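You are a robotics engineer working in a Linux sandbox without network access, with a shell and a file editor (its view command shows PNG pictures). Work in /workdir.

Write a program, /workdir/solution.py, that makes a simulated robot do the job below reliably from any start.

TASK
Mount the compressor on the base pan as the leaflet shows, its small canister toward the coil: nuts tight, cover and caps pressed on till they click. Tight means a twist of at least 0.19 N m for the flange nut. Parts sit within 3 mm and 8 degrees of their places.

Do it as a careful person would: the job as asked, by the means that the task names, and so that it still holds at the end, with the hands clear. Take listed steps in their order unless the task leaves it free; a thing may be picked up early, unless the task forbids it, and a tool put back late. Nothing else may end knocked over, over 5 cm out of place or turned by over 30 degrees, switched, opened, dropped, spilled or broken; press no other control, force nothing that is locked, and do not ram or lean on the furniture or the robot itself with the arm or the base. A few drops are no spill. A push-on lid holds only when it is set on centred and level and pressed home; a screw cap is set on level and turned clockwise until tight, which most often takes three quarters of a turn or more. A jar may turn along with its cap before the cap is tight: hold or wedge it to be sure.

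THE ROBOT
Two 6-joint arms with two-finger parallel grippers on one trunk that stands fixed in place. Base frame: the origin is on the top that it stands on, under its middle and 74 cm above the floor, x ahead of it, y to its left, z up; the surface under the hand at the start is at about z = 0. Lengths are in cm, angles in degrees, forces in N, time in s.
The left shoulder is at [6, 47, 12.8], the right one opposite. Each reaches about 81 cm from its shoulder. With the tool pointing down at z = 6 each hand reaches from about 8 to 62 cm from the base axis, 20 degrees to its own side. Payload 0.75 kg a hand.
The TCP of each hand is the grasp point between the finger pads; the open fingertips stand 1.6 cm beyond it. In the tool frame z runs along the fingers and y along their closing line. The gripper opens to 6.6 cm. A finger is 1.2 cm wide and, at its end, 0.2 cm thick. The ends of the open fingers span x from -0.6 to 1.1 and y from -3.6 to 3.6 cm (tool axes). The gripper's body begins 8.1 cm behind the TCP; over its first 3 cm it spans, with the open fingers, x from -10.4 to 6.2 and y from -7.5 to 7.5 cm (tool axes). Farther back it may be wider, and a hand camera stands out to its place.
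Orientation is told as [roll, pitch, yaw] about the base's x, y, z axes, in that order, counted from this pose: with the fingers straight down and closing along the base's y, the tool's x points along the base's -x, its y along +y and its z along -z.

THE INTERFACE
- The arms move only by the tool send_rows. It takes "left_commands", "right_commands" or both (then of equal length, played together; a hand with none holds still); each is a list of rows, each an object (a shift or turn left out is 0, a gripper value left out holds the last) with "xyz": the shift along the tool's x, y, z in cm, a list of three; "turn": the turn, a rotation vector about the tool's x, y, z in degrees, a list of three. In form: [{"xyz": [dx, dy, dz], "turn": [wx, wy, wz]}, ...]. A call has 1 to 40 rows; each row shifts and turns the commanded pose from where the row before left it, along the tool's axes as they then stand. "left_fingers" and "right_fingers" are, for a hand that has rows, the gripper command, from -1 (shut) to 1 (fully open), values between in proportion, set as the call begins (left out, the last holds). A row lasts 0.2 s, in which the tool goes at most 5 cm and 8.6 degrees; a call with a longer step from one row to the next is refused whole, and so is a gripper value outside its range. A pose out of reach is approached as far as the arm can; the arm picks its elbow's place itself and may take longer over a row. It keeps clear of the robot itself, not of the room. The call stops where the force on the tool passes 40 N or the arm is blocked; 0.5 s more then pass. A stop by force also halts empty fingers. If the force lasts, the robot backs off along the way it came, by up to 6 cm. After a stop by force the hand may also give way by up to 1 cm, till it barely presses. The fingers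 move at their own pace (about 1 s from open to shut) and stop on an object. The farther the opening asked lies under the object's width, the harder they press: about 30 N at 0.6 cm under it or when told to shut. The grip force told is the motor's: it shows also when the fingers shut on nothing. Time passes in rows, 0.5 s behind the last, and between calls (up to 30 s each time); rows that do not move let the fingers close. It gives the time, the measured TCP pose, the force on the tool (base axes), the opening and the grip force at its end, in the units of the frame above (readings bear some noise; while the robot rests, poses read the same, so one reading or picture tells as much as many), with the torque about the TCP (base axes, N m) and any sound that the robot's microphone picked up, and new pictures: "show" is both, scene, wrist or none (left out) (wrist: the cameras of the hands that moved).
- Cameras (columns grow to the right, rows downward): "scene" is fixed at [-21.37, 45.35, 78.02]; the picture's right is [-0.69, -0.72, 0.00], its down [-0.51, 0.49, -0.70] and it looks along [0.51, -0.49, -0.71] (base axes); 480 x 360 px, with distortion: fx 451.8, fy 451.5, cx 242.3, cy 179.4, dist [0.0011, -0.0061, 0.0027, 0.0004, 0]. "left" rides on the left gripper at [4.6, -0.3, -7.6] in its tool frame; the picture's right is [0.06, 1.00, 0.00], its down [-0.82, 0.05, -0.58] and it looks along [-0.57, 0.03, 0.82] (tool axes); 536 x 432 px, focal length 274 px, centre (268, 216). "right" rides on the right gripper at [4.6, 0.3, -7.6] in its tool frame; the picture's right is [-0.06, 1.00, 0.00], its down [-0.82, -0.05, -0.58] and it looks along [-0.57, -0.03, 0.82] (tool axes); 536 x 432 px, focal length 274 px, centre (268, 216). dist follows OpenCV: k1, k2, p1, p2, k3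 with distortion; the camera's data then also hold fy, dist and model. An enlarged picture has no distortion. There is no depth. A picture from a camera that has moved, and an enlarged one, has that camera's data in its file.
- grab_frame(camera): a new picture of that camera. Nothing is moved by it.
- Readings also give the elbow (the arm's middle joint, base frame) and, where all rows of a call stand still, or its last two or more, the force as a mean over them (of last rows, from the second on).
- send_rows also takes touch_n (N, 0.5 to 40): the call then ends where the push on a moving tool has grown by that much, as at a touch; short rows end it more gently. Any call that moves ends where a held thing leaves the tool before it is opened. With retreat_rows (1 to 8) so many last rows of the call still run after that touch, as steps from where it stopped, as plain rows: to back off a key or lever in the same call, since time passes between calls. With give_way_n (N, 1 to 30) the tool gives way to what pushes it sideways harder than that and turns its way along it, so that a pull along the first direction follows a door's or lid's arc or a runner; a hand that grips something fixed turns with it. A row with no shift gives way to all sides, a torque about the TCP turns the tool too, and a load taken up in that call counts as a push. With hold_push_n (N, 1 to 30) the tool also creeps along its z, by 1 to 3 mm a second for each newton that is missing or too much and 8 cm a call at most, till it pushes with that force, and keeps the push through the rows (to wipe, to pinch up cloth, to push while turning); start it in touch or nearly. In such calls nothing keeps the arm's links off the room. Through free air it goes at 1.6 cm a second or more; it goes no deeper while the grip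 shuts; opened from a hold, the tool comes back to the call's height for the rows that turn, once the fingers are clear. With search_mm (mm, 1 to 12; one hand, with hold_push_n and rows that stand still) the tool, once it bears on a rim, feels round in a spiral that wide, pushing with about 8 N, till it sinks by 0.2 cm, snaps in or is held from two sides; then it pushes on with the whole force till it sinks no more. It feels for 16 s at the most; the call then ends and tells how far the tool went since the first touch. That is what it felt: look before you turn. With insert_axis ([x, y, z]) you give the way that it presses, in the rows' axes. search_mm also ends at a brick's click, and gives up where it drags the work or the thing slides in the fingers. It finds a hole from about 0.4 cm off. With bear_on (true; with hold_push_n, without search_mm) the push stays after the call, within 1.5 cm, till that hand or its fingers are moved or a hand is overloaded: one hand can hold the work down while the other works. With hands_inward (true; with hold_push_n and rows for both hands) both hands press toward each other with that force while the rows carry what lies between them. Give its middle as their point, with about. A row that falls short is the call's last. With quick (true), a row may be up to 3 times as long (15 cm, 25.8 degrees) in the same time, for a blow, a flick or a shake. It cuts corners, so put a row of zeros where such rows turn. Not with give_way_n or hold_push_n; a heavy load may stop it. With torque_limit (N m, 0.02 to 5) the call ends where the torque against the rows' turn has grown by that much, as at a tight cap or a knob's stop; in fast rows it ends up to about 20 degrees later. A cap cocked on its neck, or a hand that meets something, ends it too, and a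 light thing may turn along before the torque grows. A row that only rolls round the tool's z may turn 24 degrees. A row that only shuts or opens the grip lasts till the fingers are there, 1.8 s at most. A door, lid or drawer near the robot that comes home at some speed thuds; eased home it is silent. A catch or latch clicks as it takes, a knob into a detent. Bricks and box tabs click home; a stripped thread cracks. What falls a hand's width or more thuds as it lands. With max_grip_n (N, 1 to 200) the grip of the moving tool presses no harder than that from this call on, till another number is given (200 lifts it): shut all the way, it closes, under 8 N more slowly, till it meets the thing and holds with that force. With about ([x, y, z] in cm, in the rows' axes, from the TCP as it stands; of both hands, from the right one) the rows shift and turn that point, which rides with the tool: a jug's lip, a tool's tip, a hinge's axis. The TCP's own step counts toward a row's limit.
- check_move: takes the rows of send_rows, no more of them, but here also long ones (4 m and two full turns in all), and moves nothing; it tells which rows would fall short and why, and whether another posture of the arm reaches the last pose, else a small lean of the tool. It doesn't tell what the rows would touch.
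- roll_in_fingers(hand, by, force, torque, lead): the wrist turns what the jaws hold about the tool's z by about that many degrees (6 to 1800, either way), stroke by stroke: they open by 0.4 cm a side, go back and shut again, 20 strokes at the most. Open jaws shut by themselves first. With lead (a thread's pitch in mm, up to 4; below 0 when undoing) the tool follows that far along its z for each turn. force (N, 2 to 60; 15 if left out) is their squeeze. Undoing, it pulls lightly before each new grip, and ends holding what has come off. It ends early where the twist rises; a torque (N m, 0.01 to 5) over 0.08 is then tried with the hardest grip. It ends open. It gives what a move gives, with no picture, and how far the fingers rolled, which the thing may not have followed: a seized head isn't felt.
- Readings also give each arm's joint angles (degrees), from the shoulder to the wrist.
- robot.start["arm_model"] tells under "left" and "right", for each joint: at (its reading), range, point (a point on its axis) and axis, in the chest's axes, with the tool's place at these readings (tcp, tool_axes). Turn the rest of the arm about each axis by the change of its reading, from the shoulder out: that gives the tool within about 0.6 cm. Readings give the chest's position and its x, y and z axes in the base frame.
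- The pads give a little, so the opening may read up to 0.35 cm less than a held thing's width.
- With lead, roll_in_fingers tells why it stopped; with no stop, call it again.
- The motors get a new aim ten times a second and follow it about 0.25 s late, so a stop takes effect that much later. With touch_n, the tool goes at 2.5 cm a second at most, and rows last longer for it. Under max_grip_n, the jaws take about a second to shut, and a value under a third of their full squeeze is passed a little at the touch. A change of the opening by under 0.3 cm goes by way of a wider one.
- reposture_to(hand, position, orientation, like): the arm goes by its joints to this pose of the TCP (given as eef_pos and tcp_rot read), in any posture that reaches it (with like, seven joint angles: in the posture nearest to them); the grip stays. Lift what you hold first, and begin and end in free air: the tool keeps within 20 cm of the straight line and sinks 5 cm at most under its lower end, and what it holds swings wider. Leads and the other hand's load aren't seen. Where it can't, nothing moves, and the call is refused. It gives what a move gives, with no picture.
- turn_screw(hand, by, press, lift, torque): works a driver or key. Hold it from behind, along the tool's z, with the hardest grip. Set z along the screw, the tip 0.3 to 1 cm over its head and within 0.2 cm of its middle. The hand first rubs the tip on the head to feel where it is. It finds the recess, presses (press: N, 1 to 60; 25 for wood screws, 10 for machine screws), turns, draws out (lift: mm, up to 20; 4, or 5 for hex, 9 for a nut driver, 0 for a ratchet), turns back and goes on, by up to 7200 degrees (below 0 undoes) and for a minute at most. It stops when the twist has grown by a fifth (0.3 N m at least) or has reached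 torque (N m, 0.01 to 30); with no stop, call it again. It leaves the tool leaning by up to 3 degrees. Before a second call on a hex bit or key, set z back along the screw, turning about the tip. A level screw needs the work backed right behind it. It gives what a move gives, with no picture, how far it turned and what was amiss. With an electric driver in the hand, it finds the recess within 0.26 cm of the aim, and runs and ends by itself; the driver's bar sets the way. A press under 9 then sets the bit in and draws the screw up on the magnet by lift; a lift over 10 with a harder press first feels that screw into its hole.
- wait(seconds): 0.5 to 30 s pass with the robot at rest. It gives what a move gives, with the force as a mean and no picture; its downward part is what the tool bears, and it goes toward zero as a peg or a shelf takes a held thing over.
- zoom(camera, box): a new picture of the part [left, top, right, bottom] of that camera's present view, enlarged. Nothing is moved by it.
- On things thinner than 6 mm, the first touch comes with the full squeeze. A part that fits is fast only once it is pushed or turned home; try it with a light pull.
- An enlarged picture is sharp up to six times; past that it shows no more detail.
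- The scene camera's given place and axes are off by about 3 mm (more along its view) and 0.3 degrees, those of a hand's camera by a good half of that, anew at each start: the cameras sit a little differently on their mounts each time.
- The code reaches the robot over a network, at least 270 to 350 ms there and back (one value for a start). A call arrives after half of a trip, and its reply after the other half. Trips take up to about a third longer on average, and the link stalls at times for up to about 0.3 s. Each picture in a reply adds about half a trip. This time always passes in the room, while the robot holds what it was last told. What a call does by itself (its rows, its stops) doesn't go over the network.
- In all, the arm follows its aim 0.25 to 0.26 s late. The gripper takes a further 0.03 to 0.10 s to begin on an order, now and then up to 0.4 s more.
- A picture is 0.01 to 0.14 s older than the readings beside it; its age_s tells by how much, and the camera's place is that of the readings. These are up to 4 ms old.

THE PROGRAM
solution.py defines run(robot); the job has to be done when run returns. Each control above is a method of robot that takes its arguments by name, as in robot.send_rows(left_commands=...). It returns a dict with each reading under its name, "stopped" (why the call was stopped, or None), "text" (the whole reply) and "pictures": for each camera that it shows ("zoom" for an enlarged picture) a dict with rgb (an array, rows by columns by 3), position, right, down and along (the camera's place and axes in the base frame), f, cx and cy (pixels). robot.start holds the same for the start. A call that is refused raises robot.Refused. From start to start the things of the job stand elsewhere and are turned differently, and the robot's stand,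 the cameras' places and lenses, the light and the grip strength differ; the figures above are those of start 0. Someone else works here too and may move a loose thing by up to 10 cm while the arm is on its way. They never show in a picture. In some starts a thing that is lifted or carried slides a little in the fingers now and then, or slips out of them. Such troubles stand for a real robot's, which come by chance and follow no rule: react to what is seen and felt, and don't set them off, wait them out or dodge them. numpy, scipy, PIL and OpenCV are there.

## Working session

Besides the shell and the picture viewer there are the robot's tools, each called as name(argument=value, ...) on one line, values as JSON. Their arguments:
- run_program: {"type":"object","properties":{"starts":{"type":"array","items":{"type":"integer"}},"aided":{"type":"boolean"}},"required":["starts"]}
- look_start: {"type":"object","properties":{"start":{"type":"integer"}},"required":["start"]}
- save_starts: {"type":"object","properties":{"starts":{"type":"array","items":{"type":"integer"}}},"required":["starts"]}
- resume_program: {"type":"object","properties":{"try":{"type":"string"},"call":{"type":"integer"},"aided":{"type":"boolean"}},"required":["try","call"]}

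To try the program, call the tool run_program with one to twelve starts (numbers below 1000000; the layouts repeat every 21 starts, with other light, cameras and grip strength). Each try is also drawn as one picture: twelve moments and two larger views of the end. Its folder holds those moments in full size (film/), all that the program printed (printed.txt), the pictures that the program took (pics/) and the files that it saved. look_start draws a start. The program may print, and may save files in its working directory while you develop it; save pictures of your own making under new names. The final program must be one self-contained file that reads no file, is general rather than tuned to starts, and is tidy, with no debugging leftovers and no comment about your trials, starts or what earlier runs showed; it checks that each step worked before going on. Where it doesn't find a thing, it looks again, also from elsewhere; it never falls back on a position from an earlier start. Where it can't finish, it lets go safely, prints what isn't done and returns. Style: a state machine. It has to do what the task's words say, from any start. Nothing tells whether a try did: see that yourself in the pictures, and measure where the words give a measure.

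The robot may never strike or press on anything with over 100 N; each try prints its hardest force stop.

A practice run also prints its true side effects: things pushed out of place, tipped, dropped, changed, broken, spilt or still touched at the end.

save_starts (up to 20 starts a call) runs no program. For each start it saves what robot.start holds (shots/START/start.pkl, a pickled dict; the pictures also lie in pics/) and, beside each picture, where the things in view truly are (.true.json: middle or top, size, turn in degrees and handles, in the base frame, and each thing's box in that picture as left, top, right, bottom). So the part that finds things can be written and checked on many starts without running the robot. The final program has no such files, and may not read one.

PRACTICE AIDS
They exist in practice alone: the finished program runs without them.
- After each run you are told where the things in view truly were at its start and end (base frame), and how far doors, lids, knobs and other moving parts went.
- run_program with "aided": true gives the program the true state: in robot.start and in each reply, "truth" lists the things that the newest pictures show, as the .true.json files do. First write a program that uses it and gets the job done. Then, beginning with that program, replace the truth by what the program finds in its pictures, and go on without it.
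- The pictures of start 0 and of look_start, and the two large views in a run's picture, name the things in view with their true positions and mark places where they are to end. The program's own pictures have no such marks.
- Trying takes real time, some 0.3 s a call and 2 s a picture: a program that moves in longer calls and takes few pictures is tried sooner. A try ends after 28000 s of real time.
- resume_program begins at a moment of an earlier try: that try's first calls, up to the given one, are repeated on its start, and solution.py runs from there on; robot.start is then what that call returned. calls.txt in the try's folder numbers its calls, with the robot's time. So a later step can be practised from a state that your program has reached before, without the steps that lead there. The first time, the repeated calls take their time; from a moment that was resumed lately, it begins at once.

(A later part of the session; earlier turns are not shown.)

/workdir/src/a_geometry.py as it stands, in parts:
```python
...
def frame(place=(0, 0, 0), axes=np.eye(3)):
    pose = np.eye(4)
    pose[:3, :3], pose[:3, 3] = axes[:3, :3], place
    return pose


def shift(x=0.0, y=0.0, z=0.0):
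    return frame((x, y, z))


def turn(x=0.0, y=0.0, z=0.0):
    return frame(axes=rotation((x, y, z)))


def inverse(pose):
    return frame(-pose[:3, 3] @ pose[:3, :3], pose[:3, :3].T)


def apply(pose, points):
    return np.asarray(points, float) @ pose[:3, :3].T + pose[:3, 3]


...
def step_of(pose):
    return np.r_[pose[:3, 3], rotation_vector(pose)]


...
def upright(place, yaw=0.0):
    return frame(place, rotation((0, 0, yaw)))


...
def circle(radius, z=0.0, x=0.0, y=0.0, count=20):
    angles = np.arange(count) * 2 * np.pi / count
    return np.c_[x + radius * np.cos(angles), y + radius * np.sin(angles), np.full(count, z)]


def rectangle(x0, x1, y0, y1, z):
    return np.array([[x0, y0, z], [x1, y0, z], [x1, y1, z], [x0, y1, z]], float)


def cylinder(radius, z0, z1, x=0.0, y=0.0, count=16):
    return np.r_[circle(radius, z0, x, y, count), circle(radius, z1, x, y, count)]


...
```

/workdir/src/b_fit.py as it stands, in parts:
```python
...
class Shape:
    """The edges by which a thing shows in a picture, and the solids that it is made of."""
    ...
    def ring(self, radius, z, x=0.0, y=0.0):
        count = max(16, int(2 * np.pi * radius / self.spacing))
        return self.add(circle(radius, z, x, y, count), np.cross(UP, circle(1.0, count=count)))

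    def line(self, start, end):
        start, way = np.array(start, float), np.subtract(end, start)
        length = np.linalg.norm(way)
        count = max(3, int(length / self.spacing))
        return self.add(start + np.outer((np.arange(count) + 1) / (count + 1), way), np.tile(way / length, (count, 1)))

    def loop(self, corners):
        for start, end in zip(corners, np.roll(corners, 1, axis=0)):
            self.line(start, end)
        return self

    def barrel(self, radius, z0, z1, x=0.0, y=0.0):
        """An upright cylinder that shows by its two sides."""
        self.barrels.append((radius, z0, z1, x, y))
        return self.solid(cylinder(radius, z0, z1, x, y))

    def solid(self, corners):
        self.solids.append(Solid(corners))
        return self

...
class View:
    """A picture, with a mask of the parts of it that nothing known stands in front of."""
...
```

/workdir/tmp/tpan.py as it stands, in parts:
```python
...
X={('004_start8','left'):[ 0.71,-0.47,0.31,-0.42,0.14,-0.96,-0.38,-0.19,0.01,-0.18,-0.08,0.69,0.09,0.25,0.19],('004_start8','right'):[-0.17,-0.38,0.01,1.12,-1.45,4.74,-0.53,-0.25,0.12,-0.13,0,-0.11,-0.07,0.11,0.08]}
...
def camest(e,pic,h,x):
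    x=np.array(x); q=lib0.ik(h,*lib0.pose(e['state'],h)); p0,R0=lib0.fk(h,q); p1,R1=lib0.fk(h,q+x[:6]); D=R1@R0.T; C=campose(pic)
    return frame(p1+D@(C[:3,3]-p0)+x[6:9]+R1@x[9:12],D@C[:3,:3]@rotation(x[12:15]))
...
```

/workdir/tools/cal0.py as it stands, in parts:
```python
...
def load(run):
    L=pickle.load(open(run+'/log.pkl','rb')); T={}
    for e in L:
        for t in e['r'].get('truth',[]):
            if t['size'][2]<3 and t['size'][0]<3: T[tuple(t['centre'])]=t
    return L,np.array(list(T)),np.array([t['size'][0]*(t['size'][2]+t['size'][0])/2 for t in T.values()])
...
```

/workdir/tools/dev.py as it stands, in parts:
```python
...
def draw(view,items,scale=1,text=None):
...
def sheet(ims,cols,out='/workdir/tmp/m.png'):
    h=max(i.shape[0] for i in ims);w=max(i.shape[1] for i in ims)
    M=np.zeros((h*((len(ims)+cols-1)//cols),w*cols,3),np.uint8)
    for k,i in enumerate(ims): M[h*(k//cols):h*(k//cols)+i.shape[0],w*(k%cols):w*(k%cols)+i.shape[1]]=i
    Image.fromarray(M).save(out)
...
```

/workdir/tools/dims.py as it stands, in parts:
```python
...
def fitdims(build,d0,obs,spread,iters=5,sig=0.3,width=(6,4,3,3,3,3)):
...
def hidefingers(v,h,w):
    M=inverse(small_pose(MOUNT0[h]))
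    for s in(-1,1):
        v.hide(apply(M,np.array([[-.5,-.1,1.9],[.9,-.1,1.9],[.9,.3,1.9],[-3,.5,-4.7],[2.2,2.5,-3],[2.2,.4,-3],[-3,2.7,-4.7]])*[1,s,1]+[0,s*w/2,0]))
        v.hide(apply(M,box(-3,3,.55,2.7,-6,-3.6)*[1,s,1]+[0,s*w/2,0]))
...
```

View /workdir/tmp/m.png

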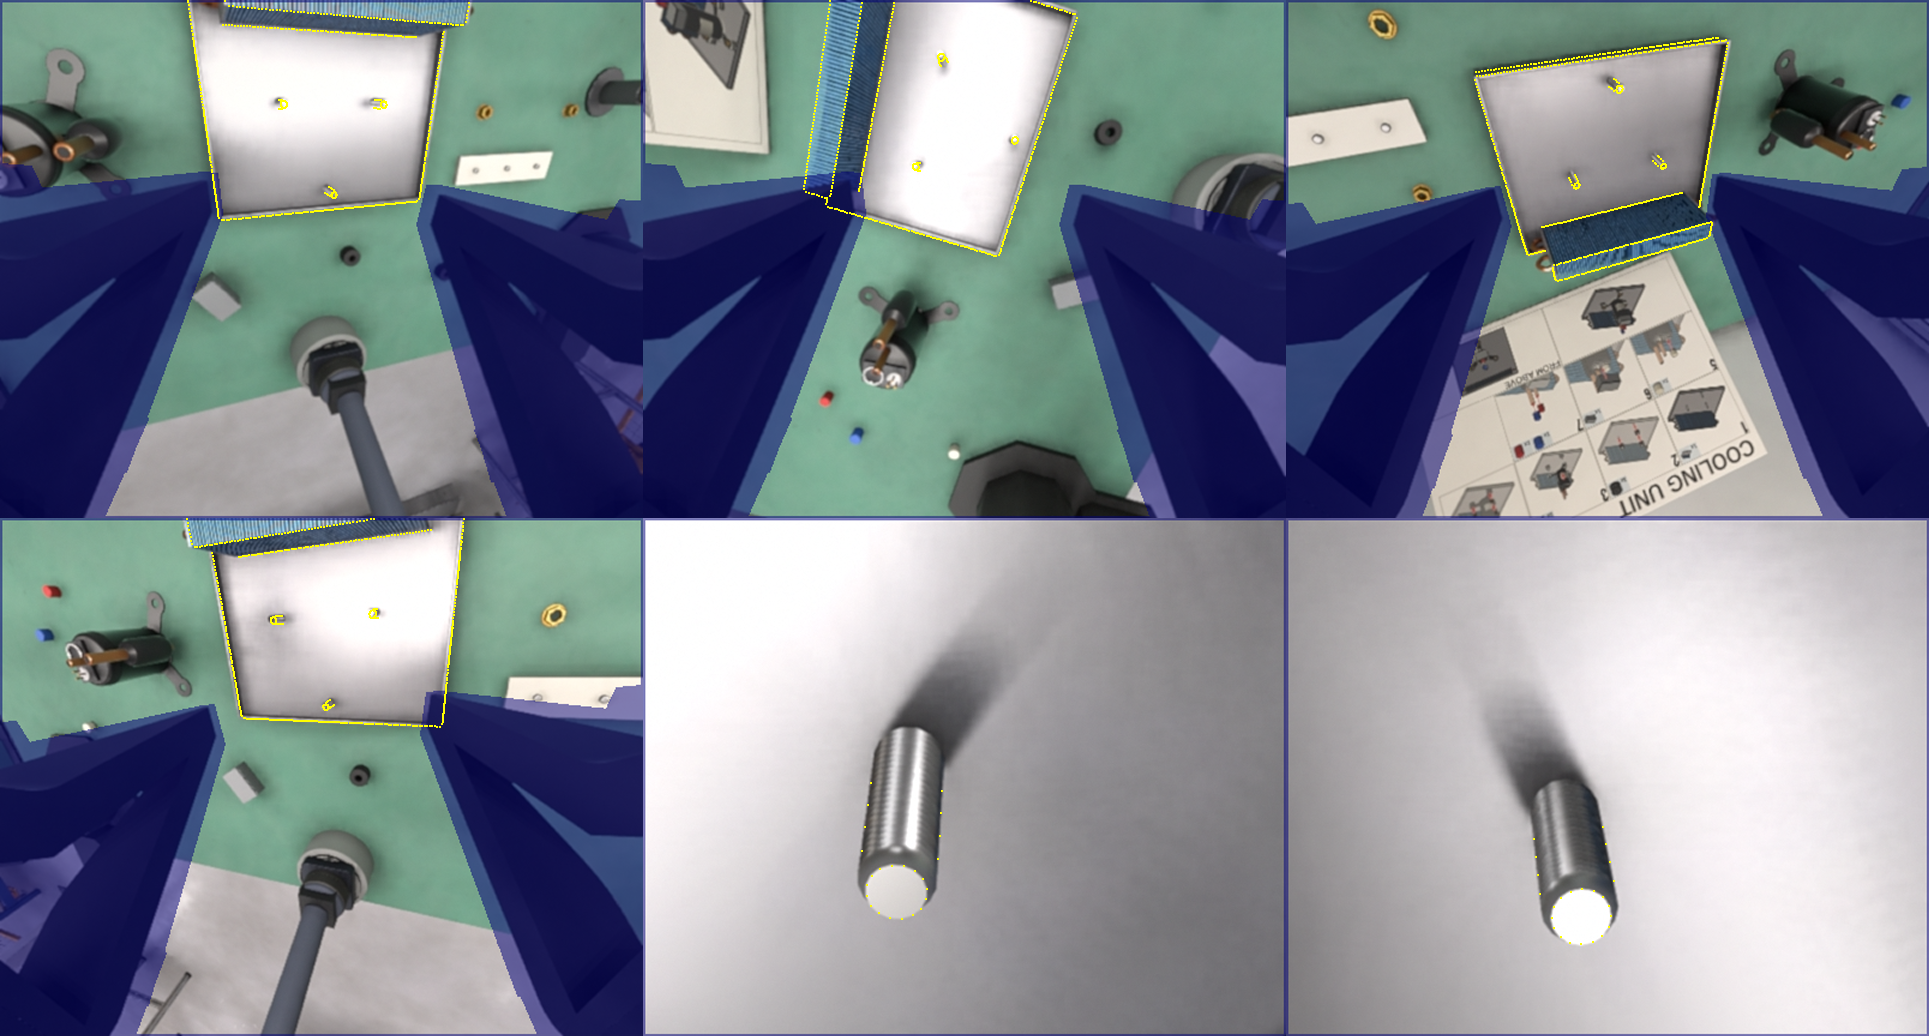

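```bash
cd /workdir; cat > tmp/t.py <<'E'
__name__='x'; exec(open('/workdir/tmp/tpan.py').read())
L=pickle.load(open('runs/007_start8/log.pkl','rb')); E={e['tag']:e for e in L}
def views(tags,S,T,h='left',E=E,x=X['007_start8','left'],yaws=(0,),reach=.7):
    obs=[]
    for t in tags:
        pic=E[t]['r']['pictures']['zoom']; v=View(pic,h); hidefingers(v,h,6.6); P=inverse(camest(E[t],pic,h,x))@T
        f=v.fit(S,[shift(*(P[:3,3]*k))@P@turn(z=y) for k in (0,-.02,.02,-.04,.04) for y in yaws],reach,[.3]*3+[.5,.5,3],3); obs.append([v,f.pose,frame(P[:3,3],f.pose if len(yaws)>1 else P),{}])
    return obs
def comp(hr,fr,ft,lw,bx0,bx1,by,bz,ry,rr,rz,dy,dr,dz,p1,p2,r1,r2,m1,m2,sr,cr,cz0,cz1,kr,kz0,kz1,br,pz):
    s=Shape(.1); R=5.8
    for a in(60,180,300):
        T=turn(z=a); x,y,_=apply(T,[R,0,0]); s.ring(hr,ft,x,y).ring(fr,ft,x,y)
        for k in(-1,1): s.line(*apply(T,[[2.9,k*lw,ft],[4.7,k*lw,ft]]))
        s.solid(apply(T,box(0,4.95,-lw+.05,lw-.05,0,ft+.05)))
    s.loop(rectangle(bx0,bx1,-by,by,bz)).solid(box(bx0,bx1,-by,by,9,bz)); bx=(bx0+bx1)/2
    s.ring(rr,rz,bx,ry).ring(dr,dz,bx,dy).ring(m1,pz,p1).ring(m2,pz,p2).barrel(r1,9.5,pz-.15,p1).barrel(r2,9.3,pz-.15,p2)
    s.barrel(sr,.5,7.4).barrel(cr,cz0,cz1).ring(cr,cz1).barrel(kr,kz0,kz1,p2).ring(br,ft)
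    return s
d0=dict(hr=.5,fr=1.28,ft=.25,lw=.9,bx0=-1.7,bx1=.5,by=2.05,bz=9.8,ry=.9,rr=.97,rz=10.05,dy=-1.15,dr=.65,dz=10.05,p1=1.9,p2=4.65,r1=.37,r2=.47,m1=.23,m2=.33,sr=2.7,cr=2.8,cz0=7.7,cz1=8.8,kr=1.35,kz0=4,kz1=8.3,br=2.85,pz=12.8)
obs=views([f'comp{i}' for i in range(6)],comp(**d0),upright([29.05,24.25,0],-84))
mk=fitdims(comp,d0,obs,[.2]*3+[.4]*3,iters=6,width=(12,8,6,4,3,3))
print(np.array([step_of(inverse(o[2])@o[1]) for o in obs]).round(2))
sheet([draw(o[0],[(mk(),o[1])],1.2) for o in obs],3)
ims=[]
def cyl(r,rt,h,z0,z1): return Shape(.05).ring(rt,h).ring(r,z0).ring(r,z1).barrel(r,z0,z1)
def grom(r,rt,h,z0,z1,hr): return cyl(r,rt,h,z0,z1).ring(hr,h)
def cover(a,b,h):
    s=Shape(.1).loop(rectangle(-a,a,-b,b,h)).loop(rectangle(-a,a,-b,b,0)).solid(box(-a,a,-b,b,0,h))
    for c in rectangle(-a,a,-b,b,0): s.line(c,c+[0,0,h])
    return s
def nut(fr,fz,hr,hz,ir): return Shape(.05).ring(fr,fz).loop(circle(hr,hz,count=6)).solid(cylinder(hr,0,hz,count=6)).ring(ir,1.0)
for n,b,d0,T in [('prot',cyl,dict(r=.73,rt=.63,h=1.4,z0=.02,z1=1.3),shift(18.1,41)),('blue',cyl,dict(r=.79,rt=.69,h=1.5,z0=0,z1=1.4),shift(31.7,42.9)),('red',cyl,dict(r=.69,rt=.59,h=1.5,z0=0,z1=1.4),shift(36.8,38.2)),('grom',grom,dict(r=1.18,rt=1.1,h=1.6,z0=.1,z1=1.5,hr=.5),shift(14.2,-3.3)),('cover',cover,dict(a=1.5,b=2.45,h=2.38),upright([11.5,13.4,0],-56)),('stud',cyl,dict(r=.39,rt=.3,h=3.17,z0=.3,z1=3),shift(31.9,5.02))]:
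    obs=views([n+'0',n+'1'],b(**d0),T); print(n,end=' '); mk=fitdims(b,d0,obs,[.2,.2,.1]+[.3]*3,sig=.1)
    print(np.array([step_of(inverse(o[2])@o[1]) for o in obs]).round(2).ravel()); ims+=[draw(o[0],[(mk(),o[1])],.9) for o in obs[1:]]
E={e['tag']:e for e in pickle.load(open('runs/005_start5/log.pkl','rb'))}
d0=dict(fr=.87,fz=.15,hr=.75,hz=.93,ir=.45)
obs=views(['nut0','nut1'],nut(**d0),shift(25,-24.2,.8),'right',E,np.zeros(15),range(0,60,6),1.5); mk=fitdims(nut,d0,obs,[1,1,.5]+[3]*3,sig=.05); ims+=[draw(o[0],[(mk(),o[1])],.9) for o in obs]
sheet(ims,4,'tmp/m2.png')
E
python3 tmp/t.py; cp tmp/t.py tmp/tparts.py
```

```text
hr=0.503(0.003), fr=1.278(0.003), ft=0.264(0.069), lw=0.897(0.002), bx0=-1.708(0.004), bx1=0.504(0.003), by=2.047(0.003), bz=9.769(0.069), ry=0.895(0.003), rr=0.972(0.002), rz=10.087(0.069), dy=-1.148(0.003), dr=0.690(0.002), dz=10.014(0.070), p1=1.931(0.005), p2=4.660(0.007), r1=0.389(0.002), r2=0.479(0.003), m1=0.242(0.003), m2=0.339(0.005), sr=2.707(0.006), cr=2.770(0.003), cz0=7.700(0.300), cz1=8.871(0.069), kr=1.364(0.003), kz0=4.000(0.300), kz1=8.300(0.300), br=2.829(0.004), pz=12.833(0.069)
Q [0.57 0.59 0.83 0.84 0.72 0.46]
[[ 0.01 -0.17  0.04  0.37  0.29  0.19]
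 [ 0.   -0.25  0.01  0.39 -0.55  0.48]
 [-0.06 -0.23 -0.01  0.27 -0.06  0.35]
 [-0.07 -0.24 -0.05  0.28 -0.02  0.24]
 [-0.07 -0.18  0.03  0.42  0.06  0.14]
 [ 0.08 -0.07  0.    0.72  0.    0.12]]
prot r=0.734(0.005), rt=0.663(0.012), h=1.395(0.057), z0=0.004(0.062), z1=1.263(0.056)
Q [0.64 0.6 ]
[-0.37 -0.2  -0.04  0.12  0.06  0.   -0.39 -0.14 -0.01  0.09  0.1  -0.  ]
blue r=0.812(0.005), rt=0.712(0.005), h=1.468(0.055), z0=0.003(0.061), z1=1.363(0.055)
Q [0.94 0.91]
[-0.3   0.07 -0.01  0.21 -0.02 -0.   -0.36  0.01 -0.05  0.22 -0.12  0.  ]
red r=0.712(0.005), rt=0.614(0.004), h=1.477(0.055), z0=0.004(0.061), z1=1.372(0.055)
Q [0.9  0.94]
[-0.26 -0.   -0.02  0.22 -0.1  -0.   -0.34 -0.07 -0.03  0.19 -0.19  0.  ]
grom r=1.187(0.008), rt=1.141(0.008), h=1.613(0.055), z0=0.129(0.061), z1=1.524(0.055), hr=0.513(0.004)
Q [0.84 0.84]
[-0.06 -0.26  0.04 -0.01 -0.33 -0.   -0.1  -0.24  0.02 -0.15 -0.29  0.  ]
cover a=1.469(0.008), b=2.402(0.013), h=2.316(0.027)
Q [0.7  0.76]
[-0.02 -0.33  0.1  -0.26 -0.31 -0.48  0.09 -0.42 -0.06  0.   -0.11 -0.36]
stud r=0.396(0.003), rt=0.306(0.003), h=3.202(0.054), z0=0.319(0.066), z1=3.011(0.055)
Q [0.82 0.82]
[ 0.03 -0.24  0.06  0.3  -0.18 -0.   -0.15 -0.22  0.   -0.22 -0.23  0.  ]
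fr=0.874(0.018), fz=0.142(0.037), hr=0.739(0.016), hz=0.938(0.022), ir=0.447(0.010)
Q [0.63 0.58]
```

View /workdir/tmp/m.png

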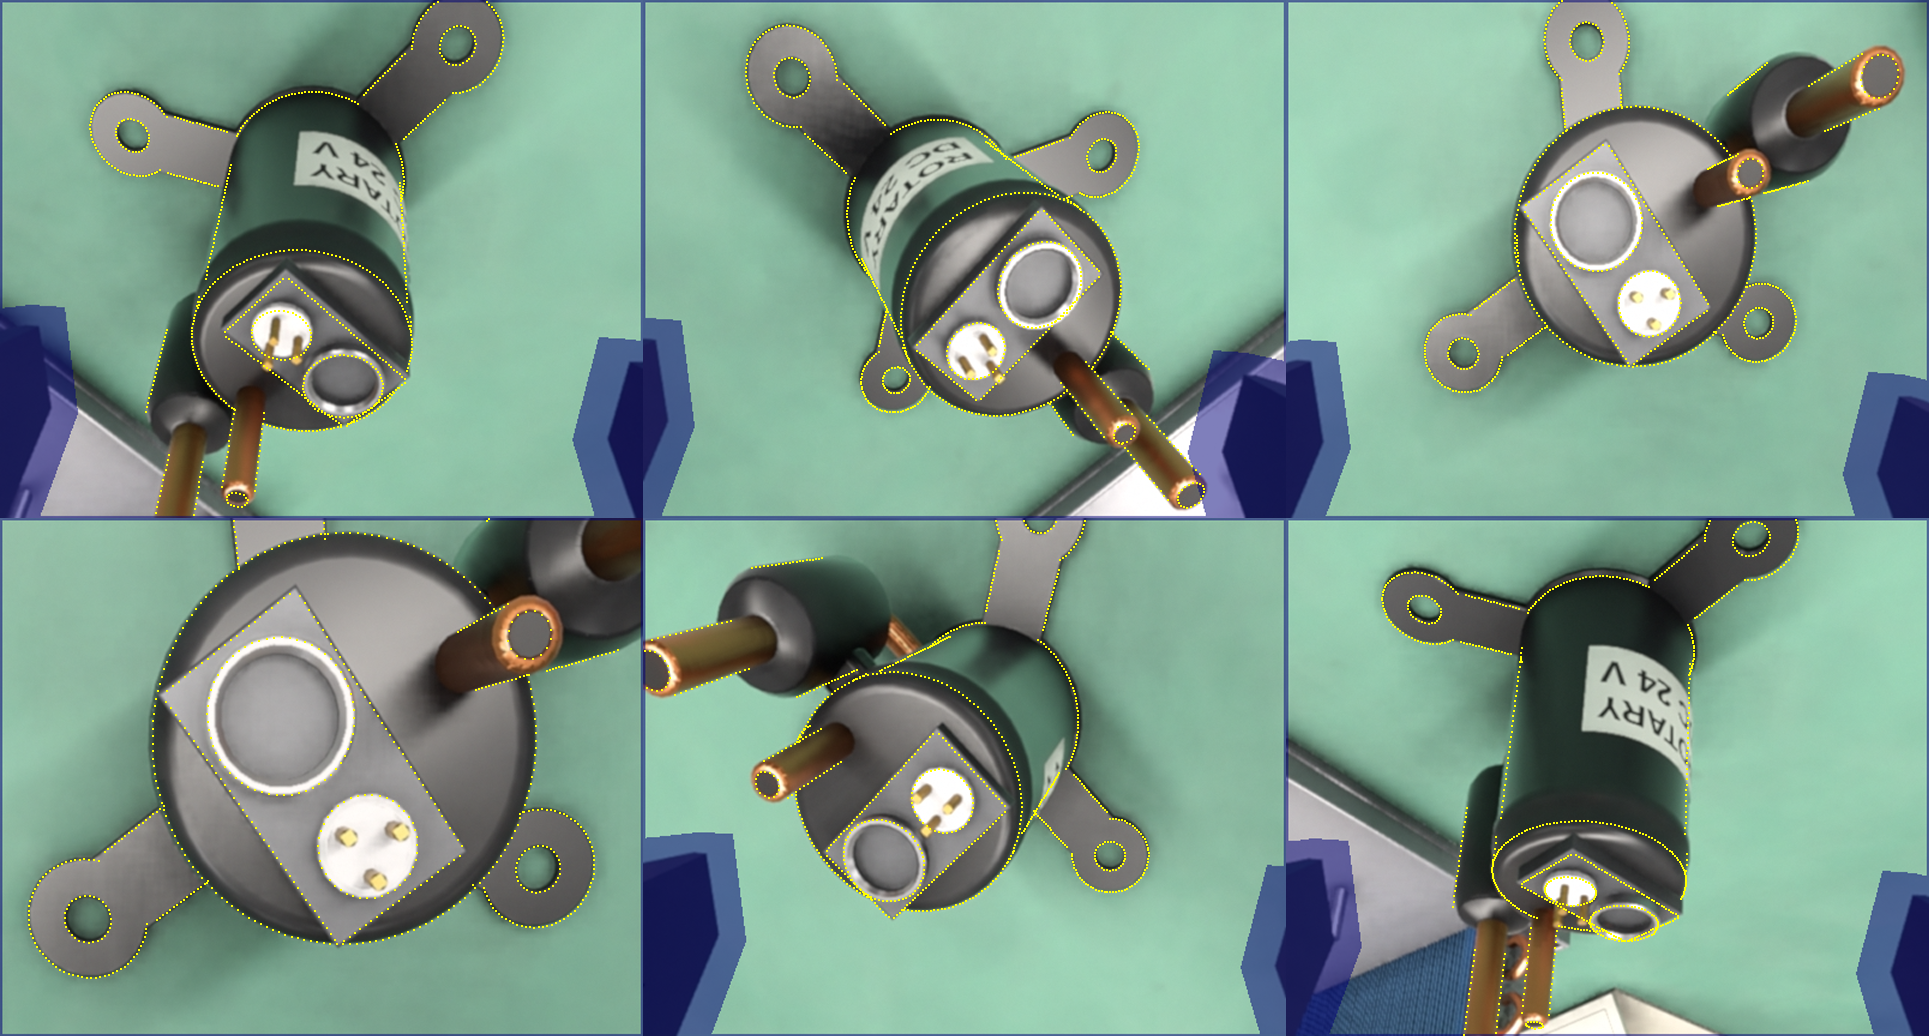

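View /workdir/tmp/m2.png

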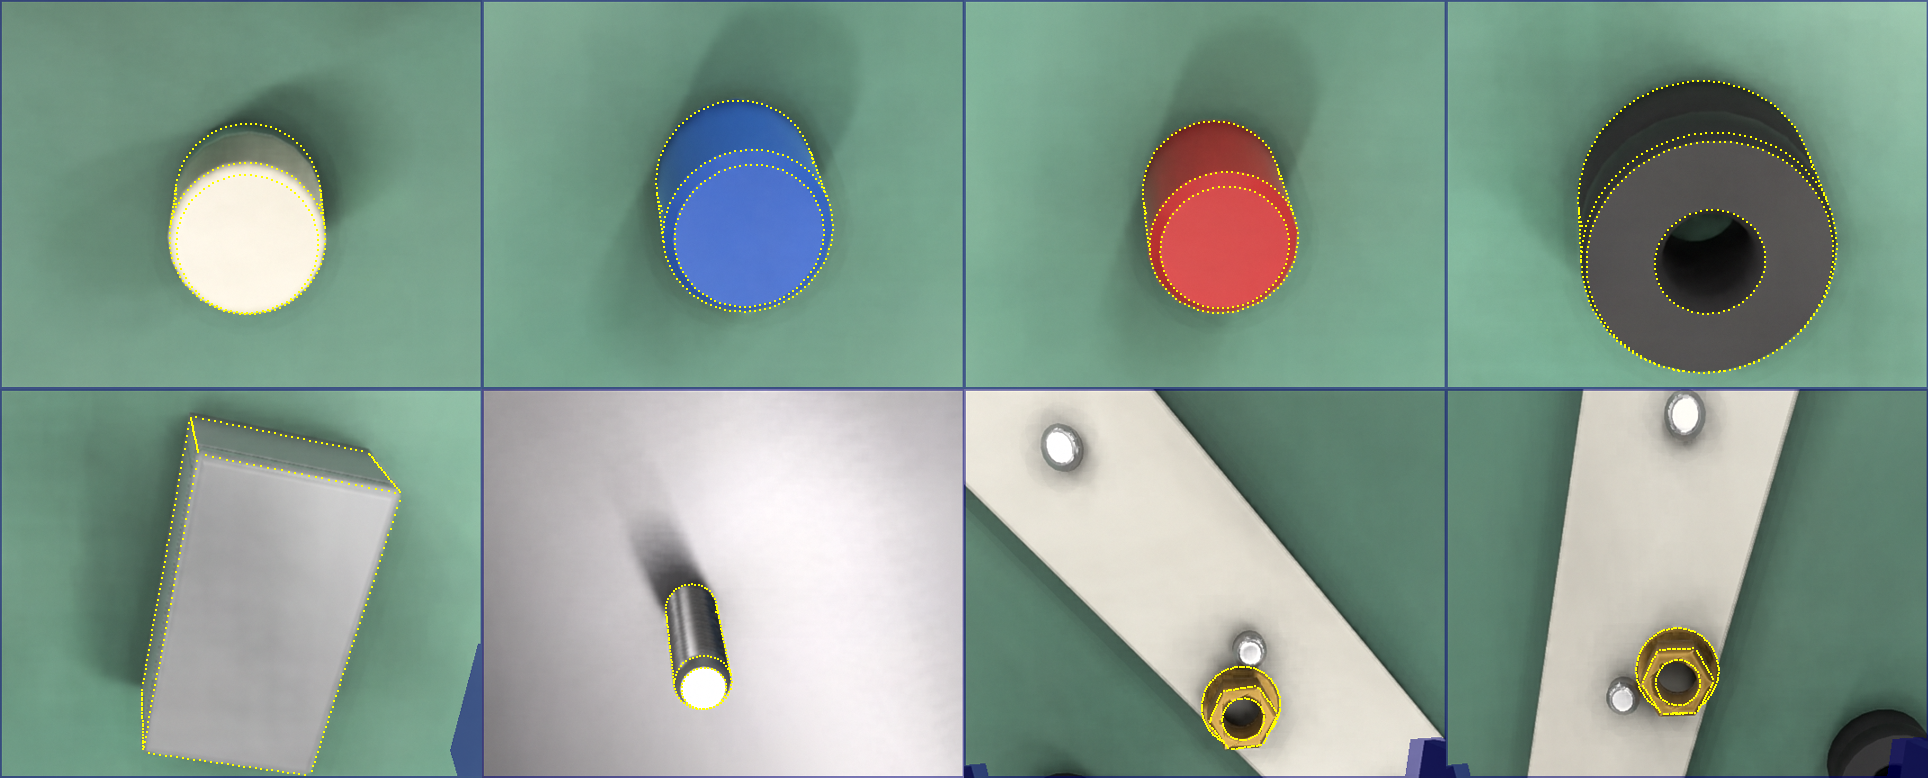

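```bash
cd /workdir && ls -la . src exp tools tmp runs && cat src/a_geometry.py
```

```text
.:
total 48
drwxr-xr-x 10 agent agent 4096 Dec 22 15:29 .
drwxr-xr-x 22 root  root  4096 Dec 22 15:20 ..
drwxr-xr-x  2 agent agent 4096 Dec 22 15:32 exp
drwxr-xr-x  2 agent agent 4096 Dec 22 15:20 pics
drwxr-xr-x  9 agent agent 4096 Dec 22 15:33 runs
drwxr-xr-x 22 agent agent 4096 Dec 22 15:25 shots
-rw-r--r--  1 agent agent 5201 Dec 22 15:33 solution.py
drwxr-xr-x  2 agent agent 4096 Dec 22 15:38 src
drwxr-xr-x  3 agent agent 4096 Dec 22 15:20 start0
drwxr-xr-x  2 agent agent 4096 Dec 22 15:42 tmp
drwxr-xr-x  2 agent agent 4096 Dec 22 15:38 tools

exp:
total 24
drwxr-xr-x  2 agent agent 4096 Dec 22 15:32 .
drwxr-xr-x 10 agent agent 4096 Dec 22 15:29 ..
-rw-r--r--  1 agent agent 1089 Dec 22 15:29 e1.py
-rw-r--r--  1 agent agent 1119 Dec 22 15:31 e2.py
-rw-r--r--  1 agent agent 1552 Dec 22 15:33 e3.py
-rw-r--r--  1 agent agent 3649 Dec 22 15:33 lib0.py

runs:
total 36
drwxr-xr-x  9 agent agent 4096 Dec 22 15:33 .
drwxr-xr-x 10 agent agent 4096 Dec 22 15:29 ..
drwxr-xr-x  4 agent agent 4096 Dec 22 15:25 002_start0
drwxr-xr-x  4 agent agent 4096 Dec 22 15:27 003_start0
drwxr-xr-x  4 agent agent 4096 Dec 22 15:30 004_start0
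drwxr-xr-x  4 agent agent 4096 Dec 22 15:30 004_start8
drwxr-xr-x  4 agent agent 4096 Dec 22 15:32 005_start5
drwxr-xr-x  4 agent agent 4096 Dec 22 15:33 006_start8
drwxr-xr-x  4 agent agent 4096 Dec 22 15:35 007_start8

src:
total 24
drwxr-xr-x  2 agent agent 4096 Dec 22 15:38 .
drwxr-xr-x 10 agent agent 4096 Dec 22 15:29 ..
-rw-r--r--  1 agent agent 3672 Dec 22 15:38 a_geometry.py
-rw-r--r--  1 agent agent 9908 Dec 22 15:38 b_fit.py

tmp:
total 3440
drwxr-xr-x  2 agent agent    4096 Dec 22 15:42 .
drwxr-xr-x 10 agent agent    4096 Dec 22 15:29 ..
-rw-r--r--  1 agent agent 2046484 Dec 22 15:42 m.png
-rw-r--r--  1 agent agent 1450263 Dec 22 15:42 m2.png
-rw-r--r--  1 agent agent    3224 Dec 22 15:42 t.py
-rw-r--r--  1 agent agent    1892 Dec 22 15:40 tpan.py
-rw-r--r--  1 agent agent    3224 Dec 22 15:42 tparts.py

tools:
total 28
drwxr-xr-x  2 agent agent 4096 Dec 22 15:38 .
drwxr-xr-x 10 agent agent 4096 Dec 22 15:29 ..
-rw-r--r--  1 agent agent 3377 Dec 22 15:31 cal0.py
-rw-r--r--  1 agent agent 1374 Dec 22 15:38 dev.py
-rw-r--r--  1 agent agent 2300 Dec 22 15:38 dims.py
-rw-r--r--  1 agent agent  655 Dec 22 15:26 mont.py
-rw-r--r--  1 agent agent 2424 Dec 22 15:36 tri.py
"""Mounts a compressor on its base pan with two soft-jointed arms.

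Lengths are in cm and angles in degrees, unless a name says otherwise. A pose is a 4 x 4 matrix.
The arms' readings are off by millimetres and degrees, so the program calibrates both arms from
its own pictures and measures each part and each seat from close by before it acts on them.
"""
import itertools
from dataclasses import dataclass, field

import cv2
import numpy as np
from scipy import ndimage
from scipy.spatial import ConvexHull

HANDS = ("left", "right")
UP = np.array([0.0, 0.0, 1.0])


# ---------------------------------------------------------------- poses

def rotation(vector):
    return cv2.Rodrigues(np.radians(np.asarray(vector, float)))[0]


def rotation_vector(matrix):
    skew = np.array([matrix[2, 1] - matrix[1, 2], matrix[0, 2] - matrix[2, 0], matrix[1, 0] - matrix[0, 1]]) / 2
    sine, cosine = np.linalg.norm(skew), (np.trace(matrix[:3, :3]) - 1) / 2
    if cosine < -0.9:
        return np.degrees(cv2.Rodrigues(np.array(matrix[:3, :3]))[0].ravel())
    return skew * np.degrees(np.arctan2(sine, cosine) / max(sine, 1e-15))


def frame(place=(0, 0, 0), axes=np.eye(3)):
    pose = np.eye(4)
    pose[:3, :3], pose[:3, 3] = axes[:3, :3], place
    return pose


def shift(x=0.0, y=0.0, z=0.0):
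    return frame((x, y, z))


def turn(x=0.0, y=0.0, z=0.0):
    return frame(axes=rotation((x, y, z)))


def inverse(pose):
    return frame(-pose[:3, 3] @ pose[:3, :3], pose[:3, :3].T)


def apply(pose, points):
    return np.asarray(points, float) @ pose[:3, :3].T + pose[:3, 3]


def small_pose(step):
    """The pose for a step of three shifts and a rotation vector."""
    return frame(step[:3], rotation(step[3:]))


def step_of(pose):
    return np.r_[pose[:3, 3], rotation_vector(pose)]


def wrap(angle, period=360.0):
    return (angle + period / 2) % period - period / 2


def bearing(vector):
    return np.degrees(np.arctan2(vector[1], vector[0]))


def yaw_of(pose):
    return bearing(pose[:3, 0])


def tilt_of(pose):
    return np.degrees(np.arccos(np.clip(pose[2, 2], -1, 1)))


def upright(place, yaw=0.0):
    return frame(place, rotation((0, 0, yaw)))


def apart(a, b):
    """The distance between two places as seen from above."""
    return float(np.hypot(a[0] - b[0], a[1] - b[1]))


def circle(radius, z=0.0, x=0.0, y=0.0, count=20):
    angles = np.arange(count) * 2 * np.pi / count
    return np.c_[x + radius * np.cos(angles), y + radius * np.sin(angles), np.full(count, z)]


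def rectangle(x0, x1, y0, y1, z):
    return np.array([[x0, y0, z], [x1, y0, z], [x1, y1, z], [x0, y1, z]], float)


def cylinder(radius, z0, z1, x=0.0, y=0.0, count=16):
    return np.r_[circle(radius, z0, x, y, count), circle(radius, z1, x, y, count)]


def box(x0, x1, y0, y1, z0, z1):
    return np.r_[rectangle(x0, x1, y0, y1, z0), rectangle(x0, x1, y0, y1, z1)]


class Solid:
    """A convex body, given by its corners."""

    def __init__(self, corners):
        self.corners = np.asarray(corners, float)
        self.planes = np.unique(ConvexHull(self.corners).equations.round(6), axis=0)

    def distance(self, points):
        """A lower bound of each point's distance; it is below zero inside."""
        return (points @ self.planes[:, :3].T + self.planes[:, 3]).max(axis=-1)

    def hides(self, points, eye):
        start = points @ self.planes[:, :3].T + self.planes[:, 3] + 0.02
        slope = (eye - points) @ self.planes[:, :3].T
        crossing = -start / np.where(slope == 0, 1e-12, slope)
        enter = np.where(slope < 0, crossing, 0).max(axis=1)
        leave = np.where(slope >= 0, crossing, 1).min(axis=1)
        return enter < leave
```

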